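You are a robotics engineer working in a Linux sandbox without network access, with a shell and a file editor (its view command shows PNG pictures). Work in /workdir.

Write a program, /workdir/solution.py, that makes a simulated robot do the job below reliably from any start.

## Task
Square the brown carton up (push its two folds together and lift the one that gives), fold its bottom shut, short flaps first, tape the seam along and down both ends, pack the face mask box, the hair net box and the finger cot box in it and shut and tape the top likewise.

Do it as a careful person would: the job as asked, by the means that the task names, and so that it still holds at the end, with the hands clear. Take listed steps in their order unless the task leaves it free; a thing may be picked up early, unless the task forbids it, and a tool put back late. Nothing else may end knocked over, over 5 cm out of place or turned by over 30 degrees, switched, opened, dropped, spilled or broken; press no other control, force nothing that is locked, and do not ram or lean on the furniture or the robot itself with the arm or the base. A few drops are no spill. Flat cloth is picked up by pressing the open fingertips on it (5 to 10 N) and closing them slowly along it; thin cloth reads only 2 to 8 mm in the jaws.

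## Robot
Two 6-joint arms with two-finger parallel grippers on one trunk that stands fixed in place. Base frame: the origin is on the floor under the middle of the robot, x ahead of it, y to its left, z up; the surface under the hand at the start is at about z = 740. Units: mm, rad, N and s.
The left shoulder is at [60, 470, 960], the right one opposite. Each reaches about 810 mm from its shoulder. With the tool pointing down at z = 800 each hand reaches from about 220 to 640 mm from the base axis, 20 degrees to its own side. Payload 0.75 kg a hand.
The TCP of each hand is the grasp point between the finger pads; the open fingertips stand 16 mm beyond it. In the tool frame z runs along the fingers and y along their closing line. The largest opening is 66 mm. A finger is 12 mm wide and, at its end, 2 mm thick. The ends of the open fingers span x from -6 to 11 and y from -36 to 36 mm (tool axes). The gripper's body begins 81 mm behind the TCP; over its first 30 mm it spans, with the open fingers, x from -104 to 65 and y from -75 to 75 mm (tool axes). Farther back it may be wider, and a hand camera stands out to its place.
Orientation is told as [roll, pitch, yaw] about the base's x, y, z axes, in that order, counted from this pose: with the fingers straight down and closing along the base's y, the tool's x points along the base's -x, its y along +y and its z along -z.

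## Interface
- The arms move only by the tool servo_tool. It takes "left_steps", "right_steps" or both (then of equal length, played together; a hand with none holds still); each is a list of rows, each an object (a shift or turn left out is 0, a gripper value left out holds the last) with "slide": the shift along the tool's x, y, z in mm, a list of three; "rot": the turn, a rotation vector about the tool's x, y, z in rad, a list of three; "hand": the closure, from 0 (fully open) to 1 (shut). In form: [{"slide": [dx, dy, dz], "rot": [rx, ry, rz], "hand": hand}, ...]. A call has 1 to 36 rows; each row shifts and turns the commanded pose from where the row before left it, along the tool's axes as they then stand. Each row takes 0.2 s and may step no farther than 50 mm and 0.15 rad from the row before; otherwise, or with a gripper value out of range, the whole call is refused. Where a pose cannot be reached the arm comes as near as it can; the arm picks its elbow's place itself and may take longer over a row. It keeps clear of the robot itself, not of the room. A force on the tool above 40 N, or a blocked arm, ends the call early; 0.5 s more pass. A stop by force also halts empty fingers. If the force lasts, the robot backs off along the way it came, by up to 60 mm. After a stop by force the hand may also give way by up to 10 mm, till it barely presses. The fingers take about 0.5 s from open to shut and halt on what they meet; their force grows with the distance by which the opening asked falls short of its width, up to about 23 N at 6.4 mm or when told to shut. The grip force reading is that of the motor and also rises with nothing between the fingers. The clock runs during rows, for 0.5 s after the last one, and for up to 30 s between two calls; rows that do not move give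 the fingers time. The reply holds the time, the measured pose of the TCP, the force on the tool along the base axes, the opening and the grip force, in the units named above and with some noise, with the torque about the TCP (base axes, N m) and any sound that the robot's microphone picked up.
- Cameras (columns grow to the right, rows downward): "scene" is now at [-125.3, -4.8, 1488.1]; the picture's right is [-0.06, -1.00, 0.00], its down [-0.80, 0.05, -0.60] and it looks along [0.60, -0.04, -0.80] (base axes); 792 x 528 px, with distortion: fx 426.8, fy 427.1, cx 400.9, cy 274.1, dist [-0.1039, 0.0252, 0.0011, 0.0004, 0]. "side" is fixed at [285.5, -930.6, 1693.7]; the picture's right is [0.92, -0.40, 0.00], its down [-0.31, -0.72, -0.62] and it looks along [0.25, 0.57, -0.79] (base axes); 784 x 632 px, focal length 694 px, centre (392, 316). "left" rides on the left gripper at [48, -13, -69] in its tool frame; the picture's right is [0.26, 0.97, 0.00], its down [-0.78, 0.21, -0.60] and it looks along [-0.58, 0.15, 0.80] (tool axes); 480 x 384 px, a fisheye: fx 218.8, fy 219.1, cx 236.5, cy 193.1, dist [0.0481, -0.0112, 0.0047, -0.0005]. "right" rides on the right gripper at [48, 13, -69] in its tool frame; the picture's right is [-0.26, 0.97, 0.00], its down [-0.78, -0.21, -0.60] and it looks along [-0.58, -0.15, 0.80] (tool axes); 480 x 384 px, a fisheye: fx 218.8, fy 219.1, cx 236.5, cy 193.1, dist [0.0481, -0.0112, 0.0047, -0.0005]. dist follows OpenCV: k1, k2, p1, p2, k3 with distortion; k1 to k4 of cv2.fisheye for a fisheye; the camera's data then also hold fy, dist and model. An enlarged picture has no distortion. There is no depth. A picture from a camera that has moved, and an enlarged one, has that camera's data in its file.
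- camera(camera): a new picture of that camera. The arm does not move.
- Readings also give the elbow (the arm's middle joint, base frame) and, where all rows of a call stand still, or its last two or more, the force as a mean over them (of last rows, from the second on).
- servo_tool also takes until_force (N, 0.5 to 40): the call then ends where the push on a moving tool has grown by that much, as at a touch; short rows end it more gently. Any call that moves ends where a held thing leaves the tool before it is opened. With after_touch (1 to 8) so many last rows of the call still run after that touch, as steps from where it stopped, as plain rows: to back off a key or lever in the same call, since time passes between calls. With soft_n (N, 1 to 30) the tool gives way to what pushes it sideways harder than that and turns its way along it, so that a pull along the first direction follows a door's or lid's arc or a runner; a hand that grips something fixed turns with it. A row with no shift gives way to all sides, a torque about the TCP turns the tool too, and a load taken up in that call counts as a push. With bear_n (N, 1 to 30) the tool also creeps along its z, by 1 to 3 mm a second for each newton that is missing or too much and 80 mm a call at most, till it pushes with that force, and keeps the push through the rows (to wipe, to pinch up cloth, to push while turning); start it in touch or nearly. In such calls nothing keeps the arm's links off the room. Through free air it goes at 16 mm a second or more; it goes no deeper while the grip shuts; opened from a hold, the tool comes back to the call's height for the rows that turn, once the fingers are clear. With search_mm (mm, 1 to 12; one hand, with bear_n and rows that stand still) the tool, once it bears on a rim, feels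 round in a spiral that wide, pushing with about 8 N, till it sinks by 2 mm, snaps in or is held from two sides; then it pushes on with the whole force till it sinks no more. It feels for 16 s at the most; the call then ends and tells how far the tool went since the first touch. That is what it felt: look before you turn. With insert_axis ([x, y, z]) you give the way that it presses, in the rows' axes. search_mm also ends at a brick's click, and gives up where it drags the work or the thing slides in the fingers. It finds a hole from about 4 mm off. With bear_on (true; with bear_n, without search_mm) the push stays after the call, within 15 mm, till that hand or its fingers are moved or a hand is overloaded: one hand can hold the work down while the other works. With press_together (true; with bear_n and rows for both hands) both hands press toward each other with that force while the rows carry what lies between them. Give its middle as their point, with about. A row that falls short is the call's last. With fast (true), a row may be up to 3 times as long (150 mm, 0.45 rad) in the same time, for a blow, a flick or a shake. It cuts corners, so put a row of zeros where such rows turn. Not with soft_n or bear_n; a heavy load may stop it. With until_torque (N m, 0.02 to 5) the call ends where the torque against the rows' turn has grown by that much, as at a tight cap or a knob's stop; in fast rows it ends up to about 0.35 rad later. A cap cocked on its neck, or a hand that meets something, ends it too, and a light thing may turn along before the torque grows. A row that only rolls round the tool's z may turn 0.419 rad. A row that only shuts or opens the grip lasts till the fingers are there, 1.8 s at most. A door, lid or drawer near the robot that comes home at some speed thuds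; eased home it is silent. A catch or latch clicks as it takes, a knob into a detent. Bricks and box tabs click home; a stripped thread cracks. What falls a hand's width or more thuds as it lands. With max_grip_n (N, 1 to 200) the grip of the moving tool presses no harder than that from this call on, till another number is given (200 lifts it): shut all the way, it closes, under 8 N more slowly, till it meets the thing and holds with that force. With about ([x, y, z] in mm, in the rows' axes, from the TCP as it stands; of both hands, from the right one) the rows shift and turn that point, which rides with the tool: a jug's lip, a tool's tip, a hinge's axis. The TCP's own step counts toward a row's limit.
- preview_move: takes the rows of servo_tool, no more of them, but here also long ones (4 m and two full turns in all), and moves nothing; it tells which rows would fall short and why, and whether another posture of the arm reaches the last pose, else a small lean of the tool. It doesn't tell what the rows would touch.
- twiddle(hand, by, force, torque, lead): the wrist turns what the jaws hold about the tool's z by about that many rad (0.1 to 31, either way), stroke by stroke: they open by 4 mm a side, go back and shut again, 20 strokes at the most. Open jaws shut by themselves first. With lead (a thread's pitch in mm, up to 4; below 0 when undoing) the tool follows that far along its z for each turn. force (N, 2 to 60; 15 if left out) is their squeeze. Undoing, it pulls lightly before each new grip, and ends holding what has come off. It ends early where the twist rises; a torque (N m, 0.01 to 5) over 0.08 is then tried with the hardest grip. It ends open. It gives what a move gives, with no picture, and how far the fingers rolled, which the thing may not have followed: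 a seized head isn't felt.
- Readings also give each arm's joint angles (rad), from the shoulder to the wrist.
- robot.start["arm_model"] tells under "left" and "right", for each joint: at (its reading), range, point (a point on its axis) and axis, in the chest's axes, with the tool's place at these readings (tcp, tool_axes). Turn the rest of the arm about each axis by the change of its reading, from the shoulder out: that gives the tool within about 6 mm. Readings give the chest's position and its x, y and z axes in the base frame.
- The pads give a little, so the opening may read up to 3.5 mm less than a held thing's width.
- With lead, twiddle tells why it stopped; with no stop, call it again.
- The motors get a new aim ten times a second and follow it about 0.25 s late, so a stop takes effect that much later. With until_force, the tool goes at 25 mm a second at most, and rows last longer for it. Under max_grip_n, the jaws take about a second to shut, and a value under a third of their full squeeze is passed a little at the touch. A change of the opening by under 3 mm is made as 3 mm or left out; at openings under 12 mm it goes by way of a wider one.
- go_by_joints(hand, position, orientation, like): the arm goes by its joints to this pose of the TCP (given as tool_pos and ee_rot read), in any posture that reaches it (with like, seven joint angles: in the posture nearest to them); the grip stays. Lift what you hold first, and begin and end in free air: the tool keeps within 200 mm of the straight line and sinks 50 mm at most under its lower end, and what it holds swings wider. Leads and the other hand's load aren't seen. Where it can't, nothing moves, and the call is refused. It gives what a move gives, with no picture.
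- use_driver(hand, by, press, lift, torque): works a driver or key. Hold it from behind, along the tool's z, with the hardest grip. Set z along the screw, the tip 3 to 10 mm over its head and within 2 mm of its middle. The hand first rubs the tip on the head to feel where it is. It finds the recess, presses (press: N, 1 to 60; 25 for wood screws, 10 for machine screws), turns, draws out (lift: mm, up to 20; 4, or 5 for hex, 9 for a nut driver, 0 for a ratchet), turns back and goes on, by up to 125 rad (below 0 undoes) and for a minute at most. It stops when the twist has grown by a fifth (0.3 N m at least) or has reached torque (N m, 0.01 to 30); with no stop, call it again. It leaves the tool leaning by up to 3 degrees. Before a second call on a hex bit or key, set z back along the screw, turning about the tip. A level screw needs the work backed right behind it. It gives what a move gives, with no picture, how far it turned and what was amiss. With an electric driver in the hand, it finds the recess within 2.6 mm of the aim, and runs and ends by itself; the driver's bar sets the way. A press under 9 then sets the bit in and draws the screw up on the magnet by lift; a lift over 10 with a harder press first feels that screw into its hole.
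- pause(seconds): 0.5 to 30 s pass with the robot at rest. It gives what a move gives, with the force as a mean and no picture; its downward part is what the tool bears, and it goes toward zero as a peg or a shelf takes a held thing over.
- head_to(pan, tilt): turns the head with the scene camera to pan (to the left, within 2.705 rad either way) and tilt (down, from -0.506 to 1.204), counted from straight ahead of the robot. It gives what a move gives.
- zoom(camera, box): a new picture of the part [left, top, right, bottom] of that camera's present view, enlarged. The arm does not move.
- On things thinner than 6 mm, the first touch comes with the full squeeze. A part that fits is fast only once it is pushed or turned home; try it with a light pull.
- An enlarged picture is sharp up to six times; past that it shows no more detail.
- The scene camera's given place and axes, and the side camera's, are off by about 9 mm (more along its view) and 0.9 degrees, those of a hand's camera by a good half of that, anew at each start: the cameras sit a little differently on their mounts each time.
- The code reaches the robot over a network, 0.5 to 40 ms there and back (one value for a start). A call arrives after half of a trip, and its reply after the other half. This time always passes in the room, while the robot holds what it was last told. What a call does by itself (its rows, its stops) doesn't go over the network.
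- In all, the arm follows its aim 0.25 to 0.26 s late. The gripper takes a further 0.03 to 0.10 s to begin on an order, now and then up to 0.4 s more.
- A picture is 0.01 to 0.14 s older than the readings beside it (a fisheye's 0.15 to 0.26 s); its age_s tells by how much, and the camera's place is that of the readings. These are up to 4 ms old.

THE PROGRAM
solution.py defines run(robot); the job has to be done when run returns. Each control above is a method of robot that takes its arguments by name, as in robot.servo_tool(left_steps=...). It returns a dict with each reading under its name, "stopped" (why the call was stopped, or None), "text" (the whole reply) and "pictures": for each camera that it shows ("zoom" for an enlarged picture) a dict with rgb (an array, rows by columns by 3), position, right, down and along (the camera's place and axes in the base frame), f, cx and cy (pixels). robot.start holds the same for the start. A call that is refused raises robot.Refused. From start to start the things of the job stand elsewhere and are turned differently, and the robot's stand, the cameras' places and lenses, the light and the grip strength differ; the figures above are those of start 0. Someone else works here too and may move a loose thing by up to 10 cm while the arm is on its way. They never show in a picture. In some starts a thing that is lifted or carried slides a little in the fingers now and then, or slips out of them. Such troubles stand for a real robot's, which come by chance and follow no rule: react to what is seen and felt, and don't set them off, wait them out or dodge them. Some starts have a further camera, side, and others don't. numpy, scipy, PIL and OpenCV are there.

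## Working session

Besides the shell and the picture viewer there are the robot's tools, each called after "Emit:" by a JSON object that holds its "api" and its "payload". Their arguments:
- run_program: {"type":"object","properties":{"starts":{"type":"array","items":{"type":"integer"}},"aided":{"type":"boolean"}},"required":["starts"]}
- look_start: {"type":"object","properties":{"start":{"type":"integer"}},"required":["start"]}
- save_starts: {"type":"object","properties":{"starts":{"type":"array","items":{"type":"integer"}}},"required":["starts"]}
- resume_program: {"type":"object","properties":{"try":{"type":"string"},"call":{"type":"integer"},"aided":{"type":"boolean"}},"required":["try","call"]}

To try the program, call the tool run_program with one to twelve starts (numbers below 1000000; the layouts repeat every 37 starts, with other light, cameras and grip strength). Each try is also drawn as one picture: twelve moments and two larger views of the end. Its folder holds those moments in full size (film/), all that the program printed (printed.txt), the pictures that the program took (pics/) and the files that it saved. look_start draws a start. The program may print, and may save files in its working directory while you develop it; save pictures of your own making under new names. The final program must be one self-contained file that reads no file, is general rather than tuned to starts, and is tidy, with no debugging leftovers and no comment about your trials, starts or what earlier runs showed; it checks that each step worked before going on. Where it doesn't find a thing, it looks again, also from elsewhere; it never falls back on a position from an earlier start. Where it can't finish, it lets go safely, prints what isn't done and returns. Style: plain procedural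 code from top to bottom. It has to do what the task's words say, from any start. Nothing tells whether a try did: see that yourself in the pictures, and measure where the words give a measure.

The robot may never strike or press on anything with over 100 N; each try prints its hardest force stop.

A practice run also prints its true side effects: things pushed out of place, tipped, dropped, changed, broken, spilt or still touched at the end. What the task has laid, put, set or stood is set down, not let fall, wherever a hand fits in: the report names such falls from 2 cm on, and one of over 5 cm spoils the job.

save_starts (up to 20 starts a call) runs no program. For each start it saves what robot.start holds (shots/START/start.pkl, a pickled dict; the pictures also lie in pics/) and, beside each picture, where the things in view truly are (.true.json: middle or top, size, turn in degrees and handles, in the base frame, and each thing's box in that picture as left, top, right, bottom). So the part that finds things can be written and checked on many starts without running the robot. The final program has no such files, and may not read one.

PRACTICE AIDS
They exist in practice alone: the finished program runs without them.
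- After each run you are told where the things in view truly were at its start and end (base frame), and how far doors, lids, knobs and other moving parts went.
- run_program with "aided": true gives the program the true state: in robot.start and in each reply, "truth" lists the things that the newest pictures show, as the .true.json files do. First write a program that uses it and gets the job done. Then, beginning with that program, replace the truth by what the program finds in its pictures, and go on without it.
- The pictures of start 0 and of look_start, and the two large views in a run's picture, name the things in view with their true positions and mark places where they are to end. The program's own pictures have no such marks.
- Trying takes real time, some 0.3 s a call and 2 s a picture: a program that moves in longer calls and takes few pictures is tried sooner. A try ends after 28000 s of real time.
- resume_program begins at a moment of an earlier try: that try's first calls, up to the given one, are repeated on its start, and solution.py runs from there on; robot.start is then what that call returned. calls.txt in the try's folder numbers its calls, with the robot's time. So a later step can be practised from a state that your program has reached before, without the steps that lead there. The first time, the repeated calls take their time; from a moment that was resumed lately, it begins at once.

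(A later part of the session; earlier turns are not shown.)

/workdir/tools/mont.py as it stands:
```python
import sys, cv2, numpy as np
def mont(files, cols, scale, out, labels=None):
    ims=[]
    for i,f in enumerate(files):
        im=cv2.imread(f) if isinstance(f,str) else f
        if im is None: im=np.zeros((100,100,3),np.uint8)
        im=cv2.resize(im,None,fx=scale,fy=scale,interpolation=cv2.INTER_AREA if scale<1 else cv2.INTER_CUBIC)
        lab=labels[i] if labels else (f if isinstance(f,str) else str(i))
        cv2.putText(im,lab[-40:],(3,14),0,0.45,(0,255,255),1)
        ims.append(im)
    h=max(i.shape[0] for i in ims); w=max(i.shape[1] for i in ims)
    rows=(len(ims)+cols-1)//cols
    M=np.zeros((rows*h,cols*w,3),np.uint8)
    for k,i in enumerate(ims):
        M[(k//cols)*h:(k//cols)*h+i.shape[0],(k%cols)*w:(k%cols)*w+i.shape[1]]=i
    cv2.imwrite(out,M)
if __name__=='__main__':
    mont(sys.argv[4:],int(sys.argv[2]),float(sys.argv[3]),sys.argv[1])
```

```bash
cd /workdir; for s in 3 12 21; do echo "== $s"; grep -v '^\[' runs/084_start$s/notes.txt | awk '/MARK 4/{f=1} f' | cut -c1-150 | head -48; done
```

```text
== 3
268 MARK 4
271 SEEN carton [363 -196 -64 89 90 90 90 90] bad0.12 d0.6 c[357 -191 876] yaw-62 sh88 B90/90/90/90 T0/-/2/-1
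273 SEEN tape gun [349 -465 24] bad0.41 d0.6 err[3. -1.]
275 SEEN tape gun right [346 -465 24] bad0.40 d1.2 err[-0. -1.]
283 gripped c[357 -191 876] yaw-62 sh88 B90/90/90/90 T0/-/2/-1 | r p[256 -534 777] e[0 2 -1] r0.5 F[1 -1 1] w22
283 PLAN ground [346 -465 39] cost0.07 [1 1 1 1]
284 slid c[357 -191 876] yaw-62 sh88 B90/90/90/90 T0/-/2/-1 | r p[276 -556 778] e[-1 0 0] r0.4 F[-2 2 0] w22
288 SEEN tape gun [348 -465 37] bad0.31 d0.4 err[1. -2.]
290 SEEN tape gun right [345 -465 39] bad0.34 d1.2 err[-1. -1.]
297 gripped c[357 -191 876] yaw-62 sh88 B90/90/90/90 T0/-/2/-1 | r p[277 -556 778] e[2 -1 0] r0.4 F[-1 1 2] w22
300 hard c[357 -191 876] yaw-62 sh88 B90/90/90/90 T0/-/2/-1 | r p[385 -466 1023] e[0 1 -1] r0.5 F[4 0 -2] w22
301 GUN [-128 -27 1 -42 0 0] bad0.26 true th-42 psi1 sp[-126 -29 -2] rollerr[2 -8 -4]
304 GUN [-126 -25 3 -42 0 -1] bad0.14 true th-42 psi0 sp[-127 -29 0] rollerr[-1 -6 -1]
306 -40 28 > -38 1 28 th-42 psi1 c -6 -4
307 -40 4 > -46 5 16 th-43 psi3 c -6 -3
308 95 4 > 80 8 16 th-41 psi4 c -6 -3
311 GUN [-127 -25 4 -40 0 -1] bad0.29 true th-41 psi1 sp[-127 -30 -2] rollerr[0 -8 -1]
318 brace c[357 -192 876] yaw-62 sh88 B90/90/90/90 T0/-/2/-0 | l p[394 -83 936] e[-2 3 -4] r0.7 F[0 4 22] w0
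321 -148 -36 > -153 -5 -34 th-41 psi1 c -5 -4
322 -124 -36 > -139 0 -48 th-40 psi7 c -5 -4
323 -124 0 > -140 0 -8 th-40 psi7 c -4 -3
327 -104 35 > -112 -2 36 th-40 psi1 c -4 -3
328 -104 11 > -110 3 15 th-41 psi1 c -4 -3
330 126 11 > 111 5 15 th-41 psi1 c -4 -3
333 GUN [-135 -26 2 -41 0 0] bad0.21 true th-41 psi-0 sp[-131 -25 -5] rollerr[4 3 -7]
336 160 -4 > 167 9 -9 th-41 psi-0 c -4 -3
337 136 -4 > 137 9 -13 th-40 psi-1 c -4 -3
338 136 -45 > 137 12 -51 th-39 psi-2 c -4 -3
341 160 -4 > 168 9 -12 th-39 psi-2 c -4 -3
342 136 -4 > 138 6 -17 th-39 psi-2 c -4 -3
343 136 -45 > 138 5 -57 th-39 psi-4 c -4 -3
346 PLAN ground [400 -540 20] cost0.00 [1 1 1 1]
348 GUN [-134 -27 0 -42 -1 -1] bad0.23 true th-43 psi-1 sp[-130 -32 -5] rollerr[4 -2 -3]
350 nose c[357 -187 895] yaw-62 sh88 B90/90/90/90 T0/-/1/-0 | r p[465 -547 994] e[0 -3 3] r0.6 F[0 -1 -1] w22
352 laid c[357 -187 897] yaw-62 sh88 B90/90/90/90 T0/-/1/-0 | r p[282 -614 777] e[-2 -3 3] r0.4 F[-7 0 12] w22
357 SEEN tape gun [384 -547 20] bad0.38 d0.5
360 SEEN carton [51 -306 -88 88 90 90 90 90] bad1.00 d20.0
362 SEEN carton wide [133 560 -25 87 90 90 90 90] bad0.74 d10.7
365 SEEN carton left [1100 -225 -94 88 90 90 90 90] bad1.00 d20.0
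367 SEEN carton right [4 -826 -94 88 90 90 90 90] bad0.40 d20.0
367 AGAIN the carton cannot be seen
369 SEEN carton [42 -421 -72 88 90 90 90 90] bad1.00 d20.0
372 SEEN carton wide [334 -1247 -174 88 90 90 90 90] bad1.00 d20.0
374 SEEN carton right [7 -797 -92 88 90 90 90 90] bad0.47 d20.0
374 AGAIN the carton cannot be seen
376 SEEN carton [36 -450 -48 88 90 90 90 90] bad1.00 d20.0
379 SEEN carton wide [293 -1178 96 88 90 90 90 90] bad1.00 d20.0
381 SEEN carton right [7 -808 -92 88 90 90 90 90] bad0.47 d20.0
== 12
270 MARK 4
273 SEEN carton [353 -198 -67 88 90 90 90 91] bad0.38 d1.0 c[346 -188 877] yaw-66 sh88 B90/90/88/90 T1/-/2/0
275 SEEN tape gun [553 -559 25] bad0.27 d0.4
277 SEEN tape gun right [554 -563 25] bad0.50 d0.8 err[-2. -9.]
286 gripped c[346 -188 877] yaw-66 sh88 B90/90/88/90 T1/-/2/0 | r p[467 -634 778] e[2 0 0] r0.1 F[-2 1 1] w22
286 PLAN ground [524 -563 10] cost0.10 [1 1 1 1]
287 slid c[346 -188 877] yaw-66 sh88 B90/90/88/90 T1/-/2/0 | r p[419 -611 778] e[0 -2 0] r0.3 F[1 -2 3] w22
291 SEEN tape gun [520 -562 10] bad0.23 d0.4 err[-3. -6.]
293 SEEN tape gun right [521 -566 10] bad0.50 d0.7 err[-2. -10.]
299 gripped c[346 -188 877] yaw-66 sh88 B90/90/88/90 T1/-/2/0 | r p[417 -612 778] e[0 0 0] r0.5 F[-2 2 0] w22
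302 hard c[346 -188 877] yaw-66 sh88 B90/90/88/90 T1/-/2/0 | r p[555 -587 1017] e[0 1 -7] r0.9 F[5 -2 -6] w22
303 GUN [-129 -26 3 -42 0 0] bad0.25 true th-42 psi-1 sp[-123 -40 -2] rollerr[7 -10 -5]
306 GUN [-132 -25 4 -43 0 -1] bad0.22 true th-43 psi-1 sp[-132 -35 1] rollerr[0 -5 -2]
308 -40 28 > -31 3 28 th-43 psi-1 c -12 -2
309 -40 4 > -45 0 15 th-43 psi2 c -12 -2
310 95 4 > 82 -3 16 th-43 psi2 c -7 3
313 GUN [-135 -26 5 -42 0 0] bad0.38 true th-40 psi-3 sp[-135 -37 1] rollerr[1 1 -10]
318 brace c[355 -190 876] yaw-65 sh88 B90/90/90/90 T1/-0/2/1 | l p[391 -87 937] e[-1 3 -3] r0.8 F[-1 3 20] w0
321 -148 -36 > -152 -5 -37 th-40 psi-0 c -6 7
322 -124 -36 > -140 -2 -48 th-40 psi7 c -6 7
323 -124 0 > -140 -1 -6 th-40 psi7 c -5 6
327 -104 35 > -108 -1 33 th-40 psi0 c -6 7
328 -104 11 > -106 -1 15 th-41 psi-0 c -6 7
330 126 11 > 123 -3 12 th-41 psi-1 c -5 6
333 GUN [-150 -25 4 -42 -1 0] bad0.39 true th-41 psi-4 sp[-147 -30 -3] rollerr[3 6 -11]
336 160 -4 > 169 4 -11 th-41 psi-4 c -6 7
337 136 -4 > 137 5 -19 th-39 psi-6 c -6 7
338 136 -45 > 138 4 -58 th-39 psi-6 c -5 7
341 160 -4 > 171 3 -17 th-39 psi-6 c -6 7
342 136 -4 > 138 -3 -20 th-39 psi-6 c -6 7
343 136 -45 > 137 -3 -59 th-39 psi-6 c -6 7
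346 160 -4 > 172 20 -19 th-39 psi-6 c -6 7
347 136 -4 > 138 13 -23 th-40 psi-7 c -6 7
348 136 -45 > 138 13 -59 th-39 psi-6 c -6 7
351 PLAN ground [540 -580 20] cost0.00 [1. 1. 1. 1.]
353 GUN [-141 -26 3 -44 0 0] bad0.23 true th-43 psi-2 sp[-136 -40 -4] rollerr[5 -8 -9]
355 nose c[355 -185 894] yaw-66 sh88 B90/90/90/90 T1/0/1/0 | r p[605 -581 1000] e[-1 3 1] r0.5 F[1 -1 -2] w22
357 laid c[355 -184 896] yaw-66 sh88 B90/90/90/90 T1/0/1/0 | r p[417 -655 782] e[0 -3 4] r0.4 F[-7 2 8] w22
362 SEEN tape gun [530 -579 21] bad0.28 d0.5
365 SEEN carton [84 -193 -82 88 90 90 90 90] bad0.97 d19.9
367 SEEN carton wide [66 272 -150 85 90 90 90 90] bad0.42 d6.6
370 SEEN carton left [342 190 23 88 90 90 90 90] bad1.00 d20.0
372 SEEN carton right [209 -543 -80 89 90 90 90 90] bad0.69 d17.6
372 AGAIN the carton cannot be seen
374 SEEN carton [68 -180 -43 88 90 90 90 90] bad1.00 d20.0
377 SEEN carton wide [156 -891 -68 88 90 90 90 90] bad0.58 d18.6
379 SEEN carton right [210 -547 -91 88 90 90 90 90] bad0.56 d18.2
379 AGAIN the carton cannot be seen
== 21
262 MARK 4
265 SEEN carton [370 -198 -64 89 90 90 90 90] bad0.05 d0.5 c[367 -198 876] yaw-62 sh88 B90/90/90/90 T0/-0/2/-1
267 SEEN tape gun [465 -564 -3] bad0.21 d0.5
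269 SEEN tape gun right [463 -564 -3] bad0.44 d0.8 err[-1. -2.]
276 gripped c[367 -198 876] yaw-62 sh88 B90/90/90/90 T0/-/2/-1 | r p[352 -585 777] e[1 0 -1] r0.2 F[1 0 4] w22
276 PLAN ground [463 -564 -3] cost0.00 [1 1 1 1]
279 hard c[367 -198 876] yaw-62 sh88 B90/90/90/90 T0/-/2/-1 | r p[492 -594 1018] e[1 -1 -6] r0.5 F[5 -2 -6] w22
280 GUN [-130 -28 0 -47 0 0] bad0.28 true th-46 psi0 sp[-127 -31 -2] rollerr[3 -4 -6]
283 GUN [-132 -27 -1 -47 0 -1] bad0.24 true th-47 psi-0 sp[-129 -28 -2] rollerr[3 -1 0]
285 -40 28 > -38 -1 28 th-47 psi0 c -1 -3
286 -40 4 > -45 2 16 th-47 psi1 c -1 -2
287 95 4 > 84 3 15 th-46 psi2 c -1 -2
290 GUN [-131 -27 -2 -46 0 0] bad0.34 true th-46 psi-0 sp[-129 -29 -2] rollerr[1 -3 -1]
297 brace c[368 -198 876] yaw-62 sh88 B90/90/90/90 T0/-/2/-1 | l p[402 -85 936] e[-1 3 -3] r0.7 F[2 1 21] w0
301 -148 -36 > -149 -6 -34 th-46 psi0 c -1 -2
302 -124 -36 > -141 -4 -48 th-46 psi7 c -1 -2
303 -124 0 > -138 -2 -9 th-46 psi7 c -1 -2
307 -104 35 > -111 -2 34 th-45 psi1 c -1 -2
308 -104 11 > -108 -2 15 th-46 psi0 c -1 -2
310 126 11 > 113 0 15 th-46 psi1 c -1 -1
313 GUN [-136 -26 -1 -47 0 0] bad0.27 true th-46 psi-1 sp[-133 -27 -4] rollerr[4 0 -4]
315 160 -4 > 164 3 -3 th-46 psi-0 c -1 0
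316 136 -4 > 138 0 -9 th-47 psi-1 c -1 0
317 136 -45 > 137 2 -48 th-47 psi-1 c -1 -1
320 PLAN ground [460 -580 0] cost0.00 [1 1 1 1]
322 GUN [-135 -27 -2 -48 -1 0] bad0.22 true th-46 psi-2 sp[-130 -32 -2] rollerr[5 -1 -6]
324 nose c[370 -191 894] yaw-63 sh88 B90/90/90/90 T-0/-/1/0 | r p[517 -606 990] e[0 1 -1] r0.2 F[2 0 -1] w22
326 laid c[371 -191 895] yaw-63 sh88 B90/90/90/90 T-0/-/1/0 | r p[325 -607 774] e[-1 -1 2] r0.6 F[-8 2 15] w22
331 SEEN tape gun [447 -579 0] bad0.21 d0.5
334 SEEN carton [56 -432 -40 88 90 90 90 90] bad1.00 d20.0
336 SEEN carton wide [404 545 49 88 90 90 90 90] bad0.94 d6.6
338 SEEN carton left [21 164 -264 88 90 90 90 90] bad1.00 d20.0
340 SEEN carton right [162 -493 -90 89 90 90 90 90] bad0.32 d3.4
341 TAPE 1 3 1 1 2 3 2 61 94 108 3 3 2 61 118 0 0 0 2 0 min 0
REACH 342 left (row 19: the arm would meet the other arm; short by 12.0 mm and 0.052
342 AGAIN a move was refused: it found no way there; nothing moved
344 SEEN carton [52 -678 -67 88 90 90 90 90] bad0.32 d11.2
347 SEEN carton wide [972 -900 -10 86 90 90 90 90] bad0.89 d1.7
349 SEEN carton right [140 -696 -91 88 90 90 90 90] bad0.25 d9.2
349 AGAIN the carton cannot be seen
351 SEEN carton [64 -707 -68 88 90 90 90 90] bad0.43 d19.0
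354 SEEN carton wide [127 -959 -90 88 90 90 90 90] bad0.57 d18.7
356 SEEN carton right [140 -696 -91 88 90 90 90 90] bad0.22 d9.1
FAILED the carton cannot be seen
```

```bash
cd /workdir; ls runs/084_start21/film runs/084_start21/pics | tr '\n' ' ' | cut -c1-1500; echo; cat tools/log.py | head -30; python3 tools/log.py 084_start21 290 300 | cut -c1-220;  python3 tools/log.py 084_start21 317 324 | cut -c1-220
```

```text
runs/084_start21/film: 00_0s.png 01_24s.png 02_54s.png 03_85s.png 04_112s.png 05_143s.png 06_201s.png 07_252s.png 08_314s.png 09_390s.png 10_488s.png 11_602s.png  runs/084_start21/pics: 000_left.json 000_left.png 000_right.json 000_right.png 000_scene.json 000_scene.png 000_side.json 000_side.png 007_scene.json 007_scene.png 008_zoom.json 008_zoom.png 009_zoom.json 009_zoom.png 012_left.json 012_left.png 014_left.json 014_left.png 017_left.json 017_left.png 020_left.json 020_left.png 022_left.json 022_left.png 025_left.json 025_left.png 027_left.json 027_left.png 031_right.json 031_right.png 034_right.json 034_right.png 036_right.json 036_right.png 040_right.json 040_right.png 043_right.json 043_right.png 045_right.json 045_right.png 048_right.json 048_right.png 051_zoom.json 051_zoom.png 052_zoom.json 052_zoom.png 053_zoom.json 053_zoom.png 054_zoom.json 054_zoom.png 055_zoom.json 055_zoom.png 056_zoom.json 056_zoom.png 057_zoom.json 057_zoom.png 058_zoom.json 058_zoom.png 059_zoom.json 059_zoom.png 060_zoom.json 060_zoom.png 061_zoom.json 061_zoom.png 063_zoom.json 063_zoom.png 064_zoom.json 064_zoom.png 065_zoom.json 065_zoom.png 066_zoom.json 066_zoom.png 067_zoom.json 067_zoom.png 069_zoom.json 069_zoom.png 070_zoom.json 070_zoom.png 080_zoom.json 080_zoom.png 081_zoom.json 081_zoom.png 082_zoom.json 082_zoom.png 083_zoom.json 083_zoom.png 087_zoom.json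 087_zoom.png 088_zoom.json 088_zoom.png 099_zoom.json 099_zoom.png 100_zoom.json 100_zoom.png 101_zoom.json 101_zoom.pn

"""log.py RUN [first] : per call time, forces, carton angles"""
import sys,pickle,glob,numpy as np
run=glob.glob('/workdir/runs/'+sys.argv[1]+'*')[0]; first=int(sys.argv[2]) if len(sys.argv)>2 else 0; last=int(sys.argv[3]) if len(sys.argv)>3 else 9999
for l in pickle.load(open(run+'/log.pkl','rb')):
    r=l[0]; n=pickle.loads(l[2])['n']
    if not first<=n<=last or 'left_tool_pos' not in r: continue
    t={x['name'].replace('brown carton ',''):x for x in r.get('truth',[])}
    f=lambda end:'/'.join('%.0f'%t['%s %s flap'%(k,end)]['now'] if '%s %s flap'%(k,end) in t else '-' for k in('left','right','front','back'))
    i=lambda v:','.join('%.0f'%x for x in v)
    print(n,r.get('t'),'L',i(r['left_tool_pos']),'F',i(r['left_wrist_force']),'R',i(r['right_tool_pos']),'F',i(r['right_wrist_force']),'sh',t.get('left wall',t.get('right wall',{})).get('now'),'B',f('bottom'),'T',f('top'))
291 465.0 L 333,-116,969 F 0,-1,-3 R 435,-341,1282 F 2,-1,-6 sh 87.7 B 90/90/90/90 T 0/-/2/-1
292 468.7 L 403,-88,976 F 0,-0,1 R 434,-341,1282 F 1,0,-4 sh 87.7 B 90/90/90/90 T 0/-/2/-1
293 469.6 L 403,-88,973 F -0,2,1 R 434,-341,1283 F 2,0,-4 sh 87.7 B 90/90/90/90 T 0/-/2/-1
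294 470.6 L 402,-86,964 F -4,4,-0 R 434,-341,1283 F 2,0,-4 sh 87.7 B 90/90/90/90 T 0/-/2/-1
295 471.5 L 402,-86,967 F -5,5,-1 R 434,-341,1283 F 1,-0,-5 sh 87.7 B 90/90/90/90 T 0/-/2/-1
296 472.4 L 403,-87,968 F -3,4,-1 R 434,-341,1284 F 1,0,-6 sh 87.7 B 90/90/90/90 T 0/-/2/-1
297 474.5 L 402,-84,939 F 2,1,21 R 434,-341,1284 F 0,1,-6 sh 87.7 B 90/90/90/90 T 0/-/2/-1
298 480.4 L 402,-84,939 F -0,1,22 R 257,7,1122 F 1,9,-2 sh 87.7 B 90/90/90/90 T 0/-/2/-1
299 481.5 L 402,-84,939 F 0,1,22 R 264,-8,1119 F 2,8,-2 sh 87.7 B 90/90/90/90 T 0/-/2/-1
300 482.4 L 402,-84,939 F 0,2,22 R 264,-10,1124 F 0,6,-4 sh 87.7 B 90/90/90/90 T 0/-/2/-1
317 522.2 L 403,-84,938 F -1,-0,19 R 533,-535,941 F 0,-3,-1 sh 87.7 B 90/90/90/90 T 0/-/1/0
318 523.3 L 403,-84,938 F -2,2,20 R 544,-562,941 F -6,4,-2 sh 87.7 B 90/90/90/90 T 0/-/1/0
319 527.6 L 404,-84,938 F 0,1,18 R 504,-486,1207 F -0,-0,-6 sh 87.7 B 90/90/90/90 T 0/-/1/0
320 529.2 L 404,-86,965 F 1,-1,-4 R 504,-486,1207 F 0,-0,-7 sh 87.7 B 90/90/90/90 T -0/-/1/0
321 532.5 L 404,-86,967 F 0,-1,-4 R 564,-606,1082 F 1,-1,-1 sh 87.7 B 90/90/90/90 T -0/-/1/0
323 534.1 L 404,-86,968 F 1,-1,-3 R 517,-608,1008 F 5,-2,-5 sh 87.7 B 90/90/90/90 T -0/-/1/0
324 535.7 L 404,-86,968 F 2,-2,-3 R 516,-607,988 F 2,0,-1 sh 87.7 B 90/90/90/90 T -0/-/1/0
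```

```bash
cd /workdir; ls runs/084_start21/pics/*.png | tail -22 | xargs -n1 basename | tr '\n' ' '; cat tools/m.py; python3 tools/m.py 2 700 runs/084_start21/film/10_488s.png runs/084_start21/ov_313_gun.jpg runs/084_start21/ov_322_gun.jpg runs/084_start21/ov_336_carton.jpg
```

```text
329_zoom.png 354_zoom.png 363_zoom.png 372_zoom.png 373_zoom.png 375_zoom.png 376_zoom.png 377_zoom.png 378_zoom.png 380_left.png 382_right.png 383_zoom.png 387_zoom.png 388_zoom.png 390_zoom.png 391_zoom.png 393_right.png 394_zoom.png 395_zoom.png 397_zoom.png 398_zoom.png 400_right.png """m.py cols width files..."""
import sys,cv2
exec(open('/workdir/tools/mont.py').read().split("if __name__")[0])
cols,w=int(sys.argv[1]),int(sys.argv[2]); fs=sys.argv[3:]
ims=[cv2.imread(x) for x in fs]
mont([cv2.resize(i,(w,int(w*i.shape[0]/i.shape[1])),interpolation=cv2.INTER_AREA) for i in ims],cols,1,'/workdir/view/m.png',[f.split('start')[-1] for f in fs])
```

View /workdir/view/m.png

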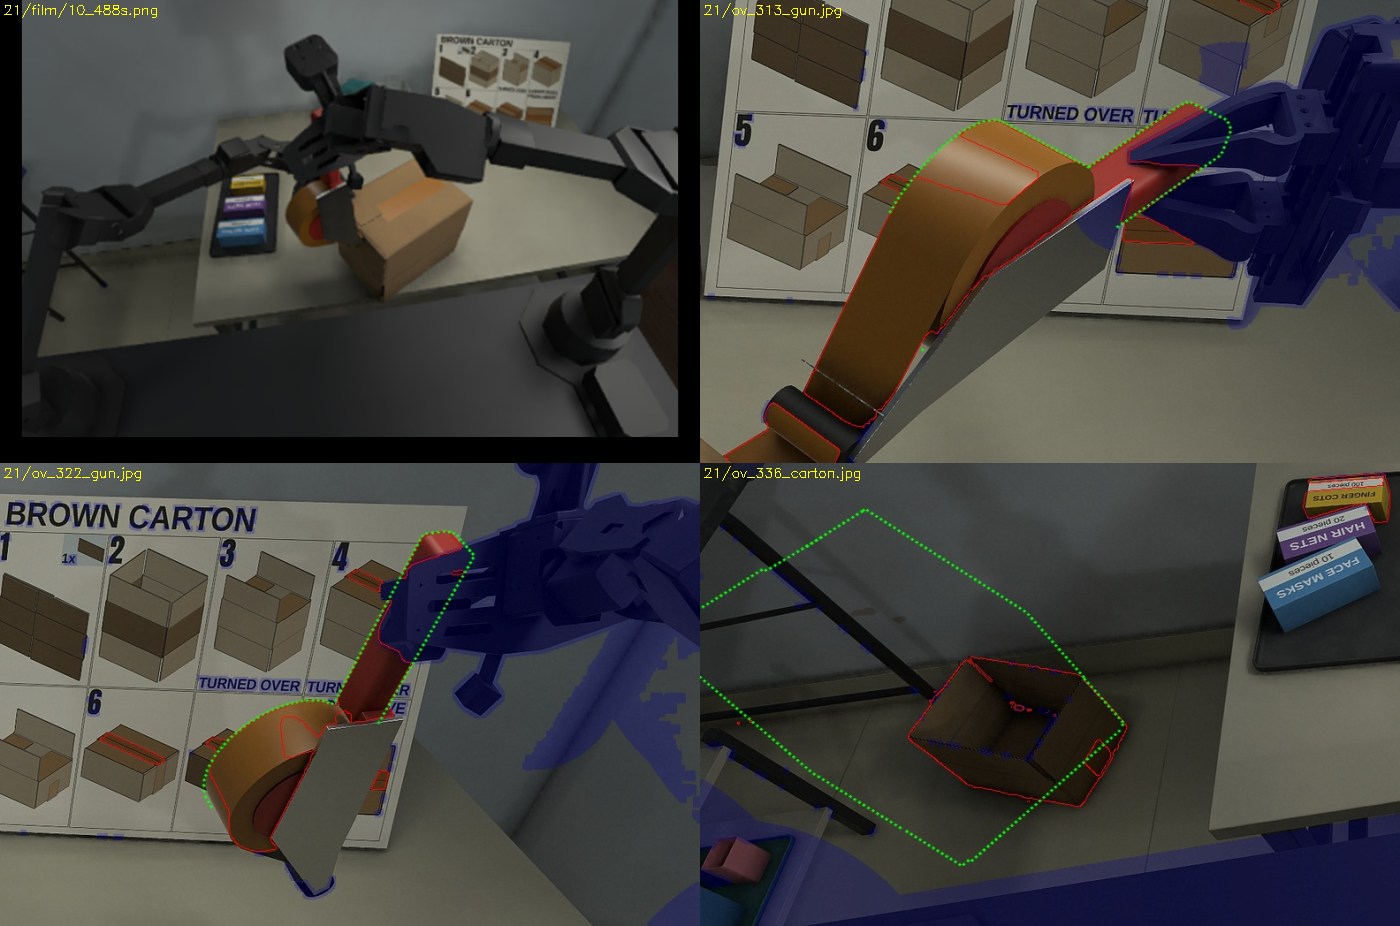

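```bash
cd /workdir; grep -n -A14 'def brace' /tmp/dev_082/s3.py; for s in 0 11 20 1 35; do echo "== $s"; grep -E 'brace|nose|TAPE|AGAIN|MARK [4-9]|FAILED' runs/084_start$s/notes.txt | cut -c1-140; done
```

```text
108:def brace(c, e):
109-    """Moves the left fingertips from the seam to the near corner of the back flap and presses there."""
110-    a = np.cross(Z, e)
111-    at = tip(c - e * 88 + a * 58 + Z * 55, lean(-e * cos(40) + a * sin(40), 50))
112-    go('left', shifted(aim('left'), Z * 30), step=8, push=NOTHING); note('L up')
113-    travel('left', shifted(at, Z * 25), grip=32)
114-    settle('left')
115-    go('left', at, step=6, rest=2, push=-Z * 22); note('brace', ['left'])
116-
117-
118-def carry_gun(c, e, *stations, step=25):
119-    go('right', *[gun_at(c, e, *s) for s in stations], step=step, spin=0.08, rest=2)
120-
121-
122-def tack(c, e):
== 0
271 MARK 4
320 brace c[363 -195 876] yaw-62 sh88 B90/90/90/90 T0/-/2/-0 | l p[397 -80 938] e[-2 2 -1] r0.6 F[1 0 22] w0
347 nose c[364 -194 876] yaw-62 sh88 B90/90/90/90 T0/-/1/0 | r p[479 -586 996] e[-2 0 1] r0.4 F[1 0 -2] w22
358 TAPE 24 19 13 16 13 14 16 17 18 20 24 28 29 32 35 34 40 40 45 40 min 12
362 TAPE 52 52 44 50 48 43 41 41 40 38 min 38
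364 TAPE 62 64 57 56 60 54 59 54 57 59 min 54
364 MARK 5
387 MARK 6
468 AGAIN the hair net box was missed
540 AGAIN the finger cot box was missed
565 MARK 7
639 MARK 8
671 brace c[366 -197 792] yaw-66 sh88 B90/90/90/90 T90/90/90/90 | l p[402 -83 853] e[-3 3 -3] r0.9 F[-1 3 21] w0
705 AGAIN the tape does not stick
711 nose c[367 -197 792] yaw-66 sh88 B90/90/90/90 T90/90/90/90 | r p[534 -493 1020] e[5 1 12] r1.4 F[0 -1 4] w22
754 brace c[366 -197 792] yaw-67 sh88 B90/90/90/90 T90/90/90/90 | l p[403 -83 854] e[-3 4 -3] r0.8 F[-6 9 22] w0
802 AGAIN the tape does not stick
807 nose c[366 -197 792] yaw-67 sh88 B90/90/90/90 T90/90/90/90 | r p[527 -497 997] e[5 3 4] r0.7 F[1 1 0] w22
856 brace c[367 -197 792] yaw-67 sh88 B90/90/90/90 T90/90/90/90 | l p[404 -84 855] e[-2 4 -2] r0.8 F[-2 5 20] w0
884 nose c[368 -192 809] yaw-67 sh88 B90/90/90/90 T90/90/90/90 | r p[528 -498 997] e[5 2 4] r0.1 F[1 -1 -1] w22
FAILED the carton cannot be seen
== 11
250 MARK 4
280 brace c[360 -201 876] yaw-65 sh88 B90/90/90/90 T0/-/2/0 | l p[389 -87 937] e[-2 2 -3] r0.9 F[2 2 22] w0
308 nose c[362 -202 876] yaw-64 sh88 B90/90/90/90 T0/-/2/0 | r p[463 -566 985] e[-1 0 2] r0.4 F[0 1 -1] w22
319 TAPE 18 14 16 17 20 22 24 28 29 36 35 39 41 43 45 43 49 48 53 44 min 14
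323 TAPE 53 51 52 45 43 38 39 36 35 35 min 35
325 TAPE 62 61 58 62 59 57 58 57 53 60 min 53
325 MARK 5
351 MARK 6
393 AGAIN the face mask box was missed
461 AGAIN the hair net box was missed
539 MARK 7
609 MARK 8
664 brace c[357 -199 792] yaw-71 sh88 B90/90/90/90 T90/90/90/90 | l p[398 -86 851] e[-2 4 -5] r0.8 F[0 1 18] w0
695 AGAIN the tape does not stick
701 nose c[358 -201 792] yaw-71 sh88 B90/90/90/90 T90/90/90/90 | r p[470 -564 1008] e[0 0 -1] r0.4 F[1 0 -2] w22
731 brace c[358 -200 792] yaw-71 sh88 B90/90/90/90 T90/90/90/90 | l p[399 -89 852] e[-1 4 -4] r0.8 F[2 0 19] w0
757 nose c[357 -196 808] yaw-72 sh88 B90/90/90/90 T90/90/90/90 | r p[473 -564 984] e[-1 -3 -2] r0.4 F[0 0 -1] w22
775 TAPE 14 2 7 4 70 40 91 100 106 21 2 2 2 1 18 12 102 33 30 24 min 0
777 TAPE 24 19 18 16 17 15 17 18 17 16 min 15
779 TAPE 12 13 2 3 6 12 12 16 21 23 min 2
779 AGAIN the tape does not lie along the seam and down both ends
FAILED a move was stopped: stopped in row 21 (left hand): the force on the tool passed its limit at 40 N (the readings are from after the st
== 20
303 MARK 4
336 brace c[364 -204 876] yaw-63 sh88 B90/-/90/90 T0/-0/2/-0 | l p[398 -86 936] e[-2 3 -4] r0.8 F[-4 7 20] w0
365 nose c[364 -204 876] yaw-63 sh88 B90/-/90/90 T0/-0/1/0 | r p[457 -567 998] e[0 0 -1] r0.4 F[1 -1 -1] w22
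376 TAPE 23 23 25 27 32 33 34 38 41 44 44 48 50 49 54 52 58 57 60 50 min 22
380 TAPE 37 34 32 30 29 27 24 26 22 22 min 22
382 TAPE 62 64 64 64 61 60 57 61 58 58 min 57
382 MARK 5
408 MARK 6
459 AGAIN the face mask box was missed
484 AGAIN a move was stopped: stopped in row 1 (right hand): the held thing left the tool; the commanded pose is now the measured one
495 AGAIN the face mask box is not seen in the carton
517 AGAIN the face mask box cannot be seen
FAILED the face mask box cannot be seen
== 1
311 MARK 4
355 brace c[369 -196 876] yaw-62 sh88 B90/90/90/90 T0/-/2/0 | l p[397 -85 936] e[-2 1 -4] r0.6 F[0 -1 19] w0
387 nose c[370 -196 876] yaw-62 sh88 B90/90/90/90 T0/-/1/1 | r p[462 -603 995] e[1 2 2] r0.3 F[1 0 -1] w22
398 TAPE 18 20 21 23 27 28 31 34 38 41 40 47 49 47 49 50 56 53 59 50 min 18
402 TAPE 49 52 48 42 38 36 33 33 31 29 min 29
404 TAPE 65 59 60 58 60 59 59 63 60 64 min 58
404 MARK 5
428 MARK 6
520 AGAIN the hair net box was missed
587 AGAIN the finger cot box was missed
620 MARK 7
687 MARK 8
716 brace c[376 -193 792] yaw-67 sh88 B90/-/90/90 T90/90/90/90 | l p[406 -82 851] e[-4 3 -5] r1.0 F[-1 2 19] w0
767 AGAIN the tape does not stick
772 nose c[373 -193 793] yaw-70 sh88 B90/90/90/90 T90/-/90/90 | r p[462 -617 990] e[0 1 -2] r0.4 F[2 -1 -1] w22
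824 brace c[370 -192 792] yaw-73 sh88 B90/-/90/90 T90/90/90/90 | l p[412 -84 852] e[-1 4 -5] r0.5 F[-4 3 19] w0
871 AGAIN the tape does not stick
876 nose c[370 -193 793] yaw-74 sh88 B90/90/90/90 T90/-/90/90 | r p[467 -615 984] e[1 3 -5] r0.5 F[0 -1 0] w22
930 brace c[364 -191 792] yaw-80 sh88 B90/-/90/90 T90/90/90/90 | l p[417 -88 851] e[-1 5 -5] r0.9 F[-3 5 20] w0
FAILED the tape does not stick
== 35
255 MARK 4
287 brace c[362 -202 876] yaw-63 sh88 B90/-/90/90 T0/-0/2/-0 | l p[396 -84 938] e[-1 3 -2] r0.9 F[-6 9 22] w0
314 nose c[367 -196 894] yaw-63 sh88 B90/-/90/90 T-0/0/1/1 | r p[462 -564 990] e[0 2 1] r0.5 F[1 1 0] w22
332 TAPE 20 24 28 29 50 70 94 108 113 129 19 27 17 30 34 37 6 48 13 8 min 6
334 TAPE 5 6 6 6 7 8 10 8 7 13 min 5
336 TAPE 20 104 105 117 188 185 195 200 196 195 min 20
336 AGAIN the tape does not lie along the seam and down both ends
367 AGAIN a move was stopped: stopped in row 11 (right hand): the held thing left the tool; the commanded pose is now the measured one
FAILED the tape gun cannot be seen
```

```bash
cd /workdir; for s in 0 11 1; do echo "== $s"; awk '/MARK 8/{f=1} /AGAIN the tape/{if(f)exit} f' runs/084_start$s/notes.txt | grep -vE 'PLAN|gripped|slid|hard|SEEN tape' | sed 's/rip, /r/g; s/rip/r/g' | cut -c1-100 | tr '\n' '|' ; echo; done
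```

```text
== 0
639 MARK 8|642 SEEN carton [366 -194 -67 92 90 90 91 90] bad0.02 d0.4 c[366 -196 792] yaw-66 sh88 B90/90/90/90 |654 GUN [-135 -25 4 -43 1 0] bad0.33 true th-43 psi0 sp[-131 -25 2] rollerr[5 1 -2]|657 GUN [-134 -27 4 -42 0 -1] bad0.23 true th-42 psi0 sp[-129 -25 2] rollerr[6 1 -2]|659 -40 28 > -36 -2 28 th-42 psi-1 c 2 -1|[r]|660 -40 4 > -44 3 15 th-43 psi2 c 2 -1|[rrrrr]|661 95 4 > 83 -1 16 th-42 psi3 c 2 -1|[snap]|664 GUN [-134 -26 4 -41 0 0] bad0.34 true th-41 psi-0 sp[-129 -25 2] rollerr[5 1 -1]|671 brace c[366 -197 792] yaw-66 sh88 B90/90/90/90 T90/90/90/90 | l p[402 -83 853] e[-3 3 -3] r0.9 F|674 -148 -36 > -150 -4 -41 th-41 psi-1 c 3 -1|[rsnap, r]|675 -124 -36 > -140 -1 -54 th-40 psi6 c 3 -1|[snap, r]|676 -124 0 > -141 -5 -21 th-41 psi8 c 3 -1|[snap]|682 -148 -36 > -154 -15 -44 th-41 psi0 c 3 -1|[r]|683 -124 -36 > -139 -9 -56 th-41 psi7 c 3 -1|684 -124 0 > -141 -14 -25 th-41 psi9 c 3 -1|687 -148 -36 > -155 9 -48 th-39 psi0 c 3 -1|688 -124 -36 > -142 10 -61 th-40 psi8 c 3 -1|[snap, r]|689 -124 0 > -142 5 -30 th-41 psi9 c 3 -1|[snap]|693 -148 -36 > -153 6 -53 th-37 psi0 c 3 -1|[r]|694 -124 -36 > -141 2 -66 th-39 psi9 c 3 -1|695 -124 0 > -141 -1 -34 th-40 psi10 c 3 -1|698 -148 -36 > -153 -9 -55 th-36 psi0 c 3 -1|699 -124 -36 > -139 -6 -67 th-36 psi7 c 3 0|[r]|700 -124 0 > -140 -20 -36 th-39 psi10 c 3 0|702 -148 -36 > -152 31 -57 th-35 psi-0 c 3 0|703 -124 -36 > -142 35 -74 th-35 psi9 c 3 0|704 -124 0 > -143 33 -43 th-36 psi10 c 3 0|
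== 11
609 MARK 8|612 SEEN carton [354 -195 -70 92 90 90 90 90] bad0.03 d0.4 c[357 -199 792] yaw-71 sh88 B90/90/90/90 |648 GUN [-121 -25 1 -39 0 0] bad0.34 true th-40 psi1 sp[-118 -21 2] rollerr[3 1 2]|651 GUN [-130 -26 2 -41 0 0] bad0.24 true th-40 psi-1 sp[-123 -25 1] rollerr[7 5 -5]|652 -40 28 > -34 2 29 th-39 psi-1 c 4 2|[r]|653 -40 4 > -43 3 15 th-39 psi1 c 4 2|[rrr]|654 95 4 > 83 -1 15 th-39 psi2 c 4 2|[snap]|657 GUN [-129 -26 2 -39 0 0] bad0.28 true th-39 psi0 sp[-123 -24 2] rollerr[6 1 -3]|664 brace c[357 -199 792] yaw-71 sh88 B90/90/90/90 T90/90/90/90 | l p[398 -86 851] e[-2 4 -5] r0.8 F|667 -148 -36 > -153 -3 -40 th-39 psi0 c 5 2|[r]|668 -124 -36 > -139 -3 -54 th-39 psi6 c 6 2|[snap, r]|669 -124 0 > -141 -4 -21 th-39 psi7 c 6 2|[snap]|673 -148 -36 > -157 -8 -44 th-39 psi2 c 6 2|[r]|674 -124 -36 > -140 -7 -57 th-38 psi7 c 6 2|[snap, r]|675 -124 0 > -141 -8 -25 th-39 psi7 c 6 1|[snap]|677 -148 -36 > -160 11 -45 th-38 psi1 c 6 1|[r]|678 -124 -36 > -140 10 -59 th-38 psi6 c 6 2|[snap, r]|679 -124 0 > -141 8 -27 th-38 psi7 c 6 2|[snap]|683 -148 -36 > -158 4 -49 th-38 psi2 c 6 2|[r]|684 -124 -36 > -140 6 -61 th-37 psi7 c 7 2|[snap, r]|685 -124 0 > -142 0 -31 th-39 psi9 c 7 2|[snap]|688 -148 -36 > -155 -21 -52 th-39 psi1 c 7 2|689 -124 -36 > -141 -18 -65 th-38 psi7 c 7 2|690 -124 0 > -141 -21 -32 th-39 psi8 c 7 2|692 -148 -36 > -157 15 -56 th-39 psi2 c 7 2|693 -124 -36 > -142 19 -69 th-39 psi7 c 7 2|[rsnap, r]|694 -124 0 > -140 13 -37 th-40 psi8 c 7 2|
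== 1
687 MARK 8|690 SEEN carton [370 -193 -67 92 90 90 91 90] bad0.03 d0.4 c[376 -192 792] yaw-67 sh88 B90/90/90/90 |702 GUN [-133 -27 1 -46 0 0] bad0.21 true th-46 psi-0 sp[-129 -29 -9] rollerr[3 -2 -11]|705 GUN [-132 -27 -1 -46 0 0] bad0.24 true th-46 psi-1 sp[-127 -25 -10] rollerr[5 4 -9]|707 -40 28 > -33 0 26 th-46 psi-1 c 2 6|[r]|708 -40 4 > -44 3 16 th-46 psi1 c 2 6|[rrrrr]|709 95 4 > 79 2 16 th-45 psi3 c 2 6|[snap]|712 GUN [-132 -26 -2 -45 0 0] bad0.29 true th-45 psi-0 sp[-128 -24 -10] rollerr[4 4 -9]|716 brace c[376 -193 792] yaw-67 sh88 B90/-/90/90 T90/90/90/90 | l p[406 -82 851] e[-4 3 -5] r1.0 F[|719 -148 -36 > -151 -1 -31 th-45 psi-0 c 4 6|[r]|720 -124 -36 > -139 0 -44 th-45 psi6 c 4 6|[rr]|721 -124 0 > -139 -3 -12 th-46 psi7 c 4 5|727 -104 35 > -109 -2 37 th-45 psi0 c 4 5|[r]|728 -104 11 > -108 -2 15 th-46 psi0 c 4 5|[rrrr]|[rrr]|730 126 11 > 113 -2 15 th-46 psi0 c 4 5|733 GUN [-137 -25 1 -46 -1 0] bad0.16 true th-46 psi-1 sp[-129 -25 -9] rollerr[8 3 -10]|736 160 -4 > 161 3 -3 th-46 psi-0 c 4 5|[r]|737 136 -4 > 137 -1 -21 th-46 psi-5 c 4 5|[rsnap, r]|738 136 -45 > 137 -2 -59 th-46 psi-5 c 3 4|743 160 -4 > 170 -5 -21 th-46 psi-6 c 3 4|[snap, r]|744 136 -4 > 138 -7 -24 th-46 psi-6 c 3 4|[rsnap, r]|745 136 -45 > 138 -7 -61 th-46 psi-6 c 2 4|748 160 -4 > 171 13 -25 th-46 psi-6 c 2 4|[snap, r]|749 136 -4 > 137 8 -26 th-46 psi-6 c 2 4|[rsnap, r]|750 136 -45 > 137 10 -61 th-46 psi-6 c 2 4|753 160 -4 > 168 3 -21 th-46 psi-6 c 2 3|[snap, r]|754 136 -4 > 137 -1 -26 th-46 psi-6 c 2 3|[rsnap, r]|755 136 -45 > 138 -2 -61 th-46 psi-6 c 1 3|759 160 -4 > 170 -17 -21 th-46 psi-6 c 2 4|760 136 -4 > 138 -18 -26 th-46 psi-6 c 2 3|[snap, rsnap, r]|761 136 -45 > 138 -20 -62 th-46 psi-6 c 1 3|764 160 -4 > 173 24 -27 th-46 psi-7 c 1 3|765 136 -4 > 137 20 -28 th-46 psi-6 c 1 3|766 136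 -45 > 138 20 -64 th-47 psi-7 c 1 3|
```

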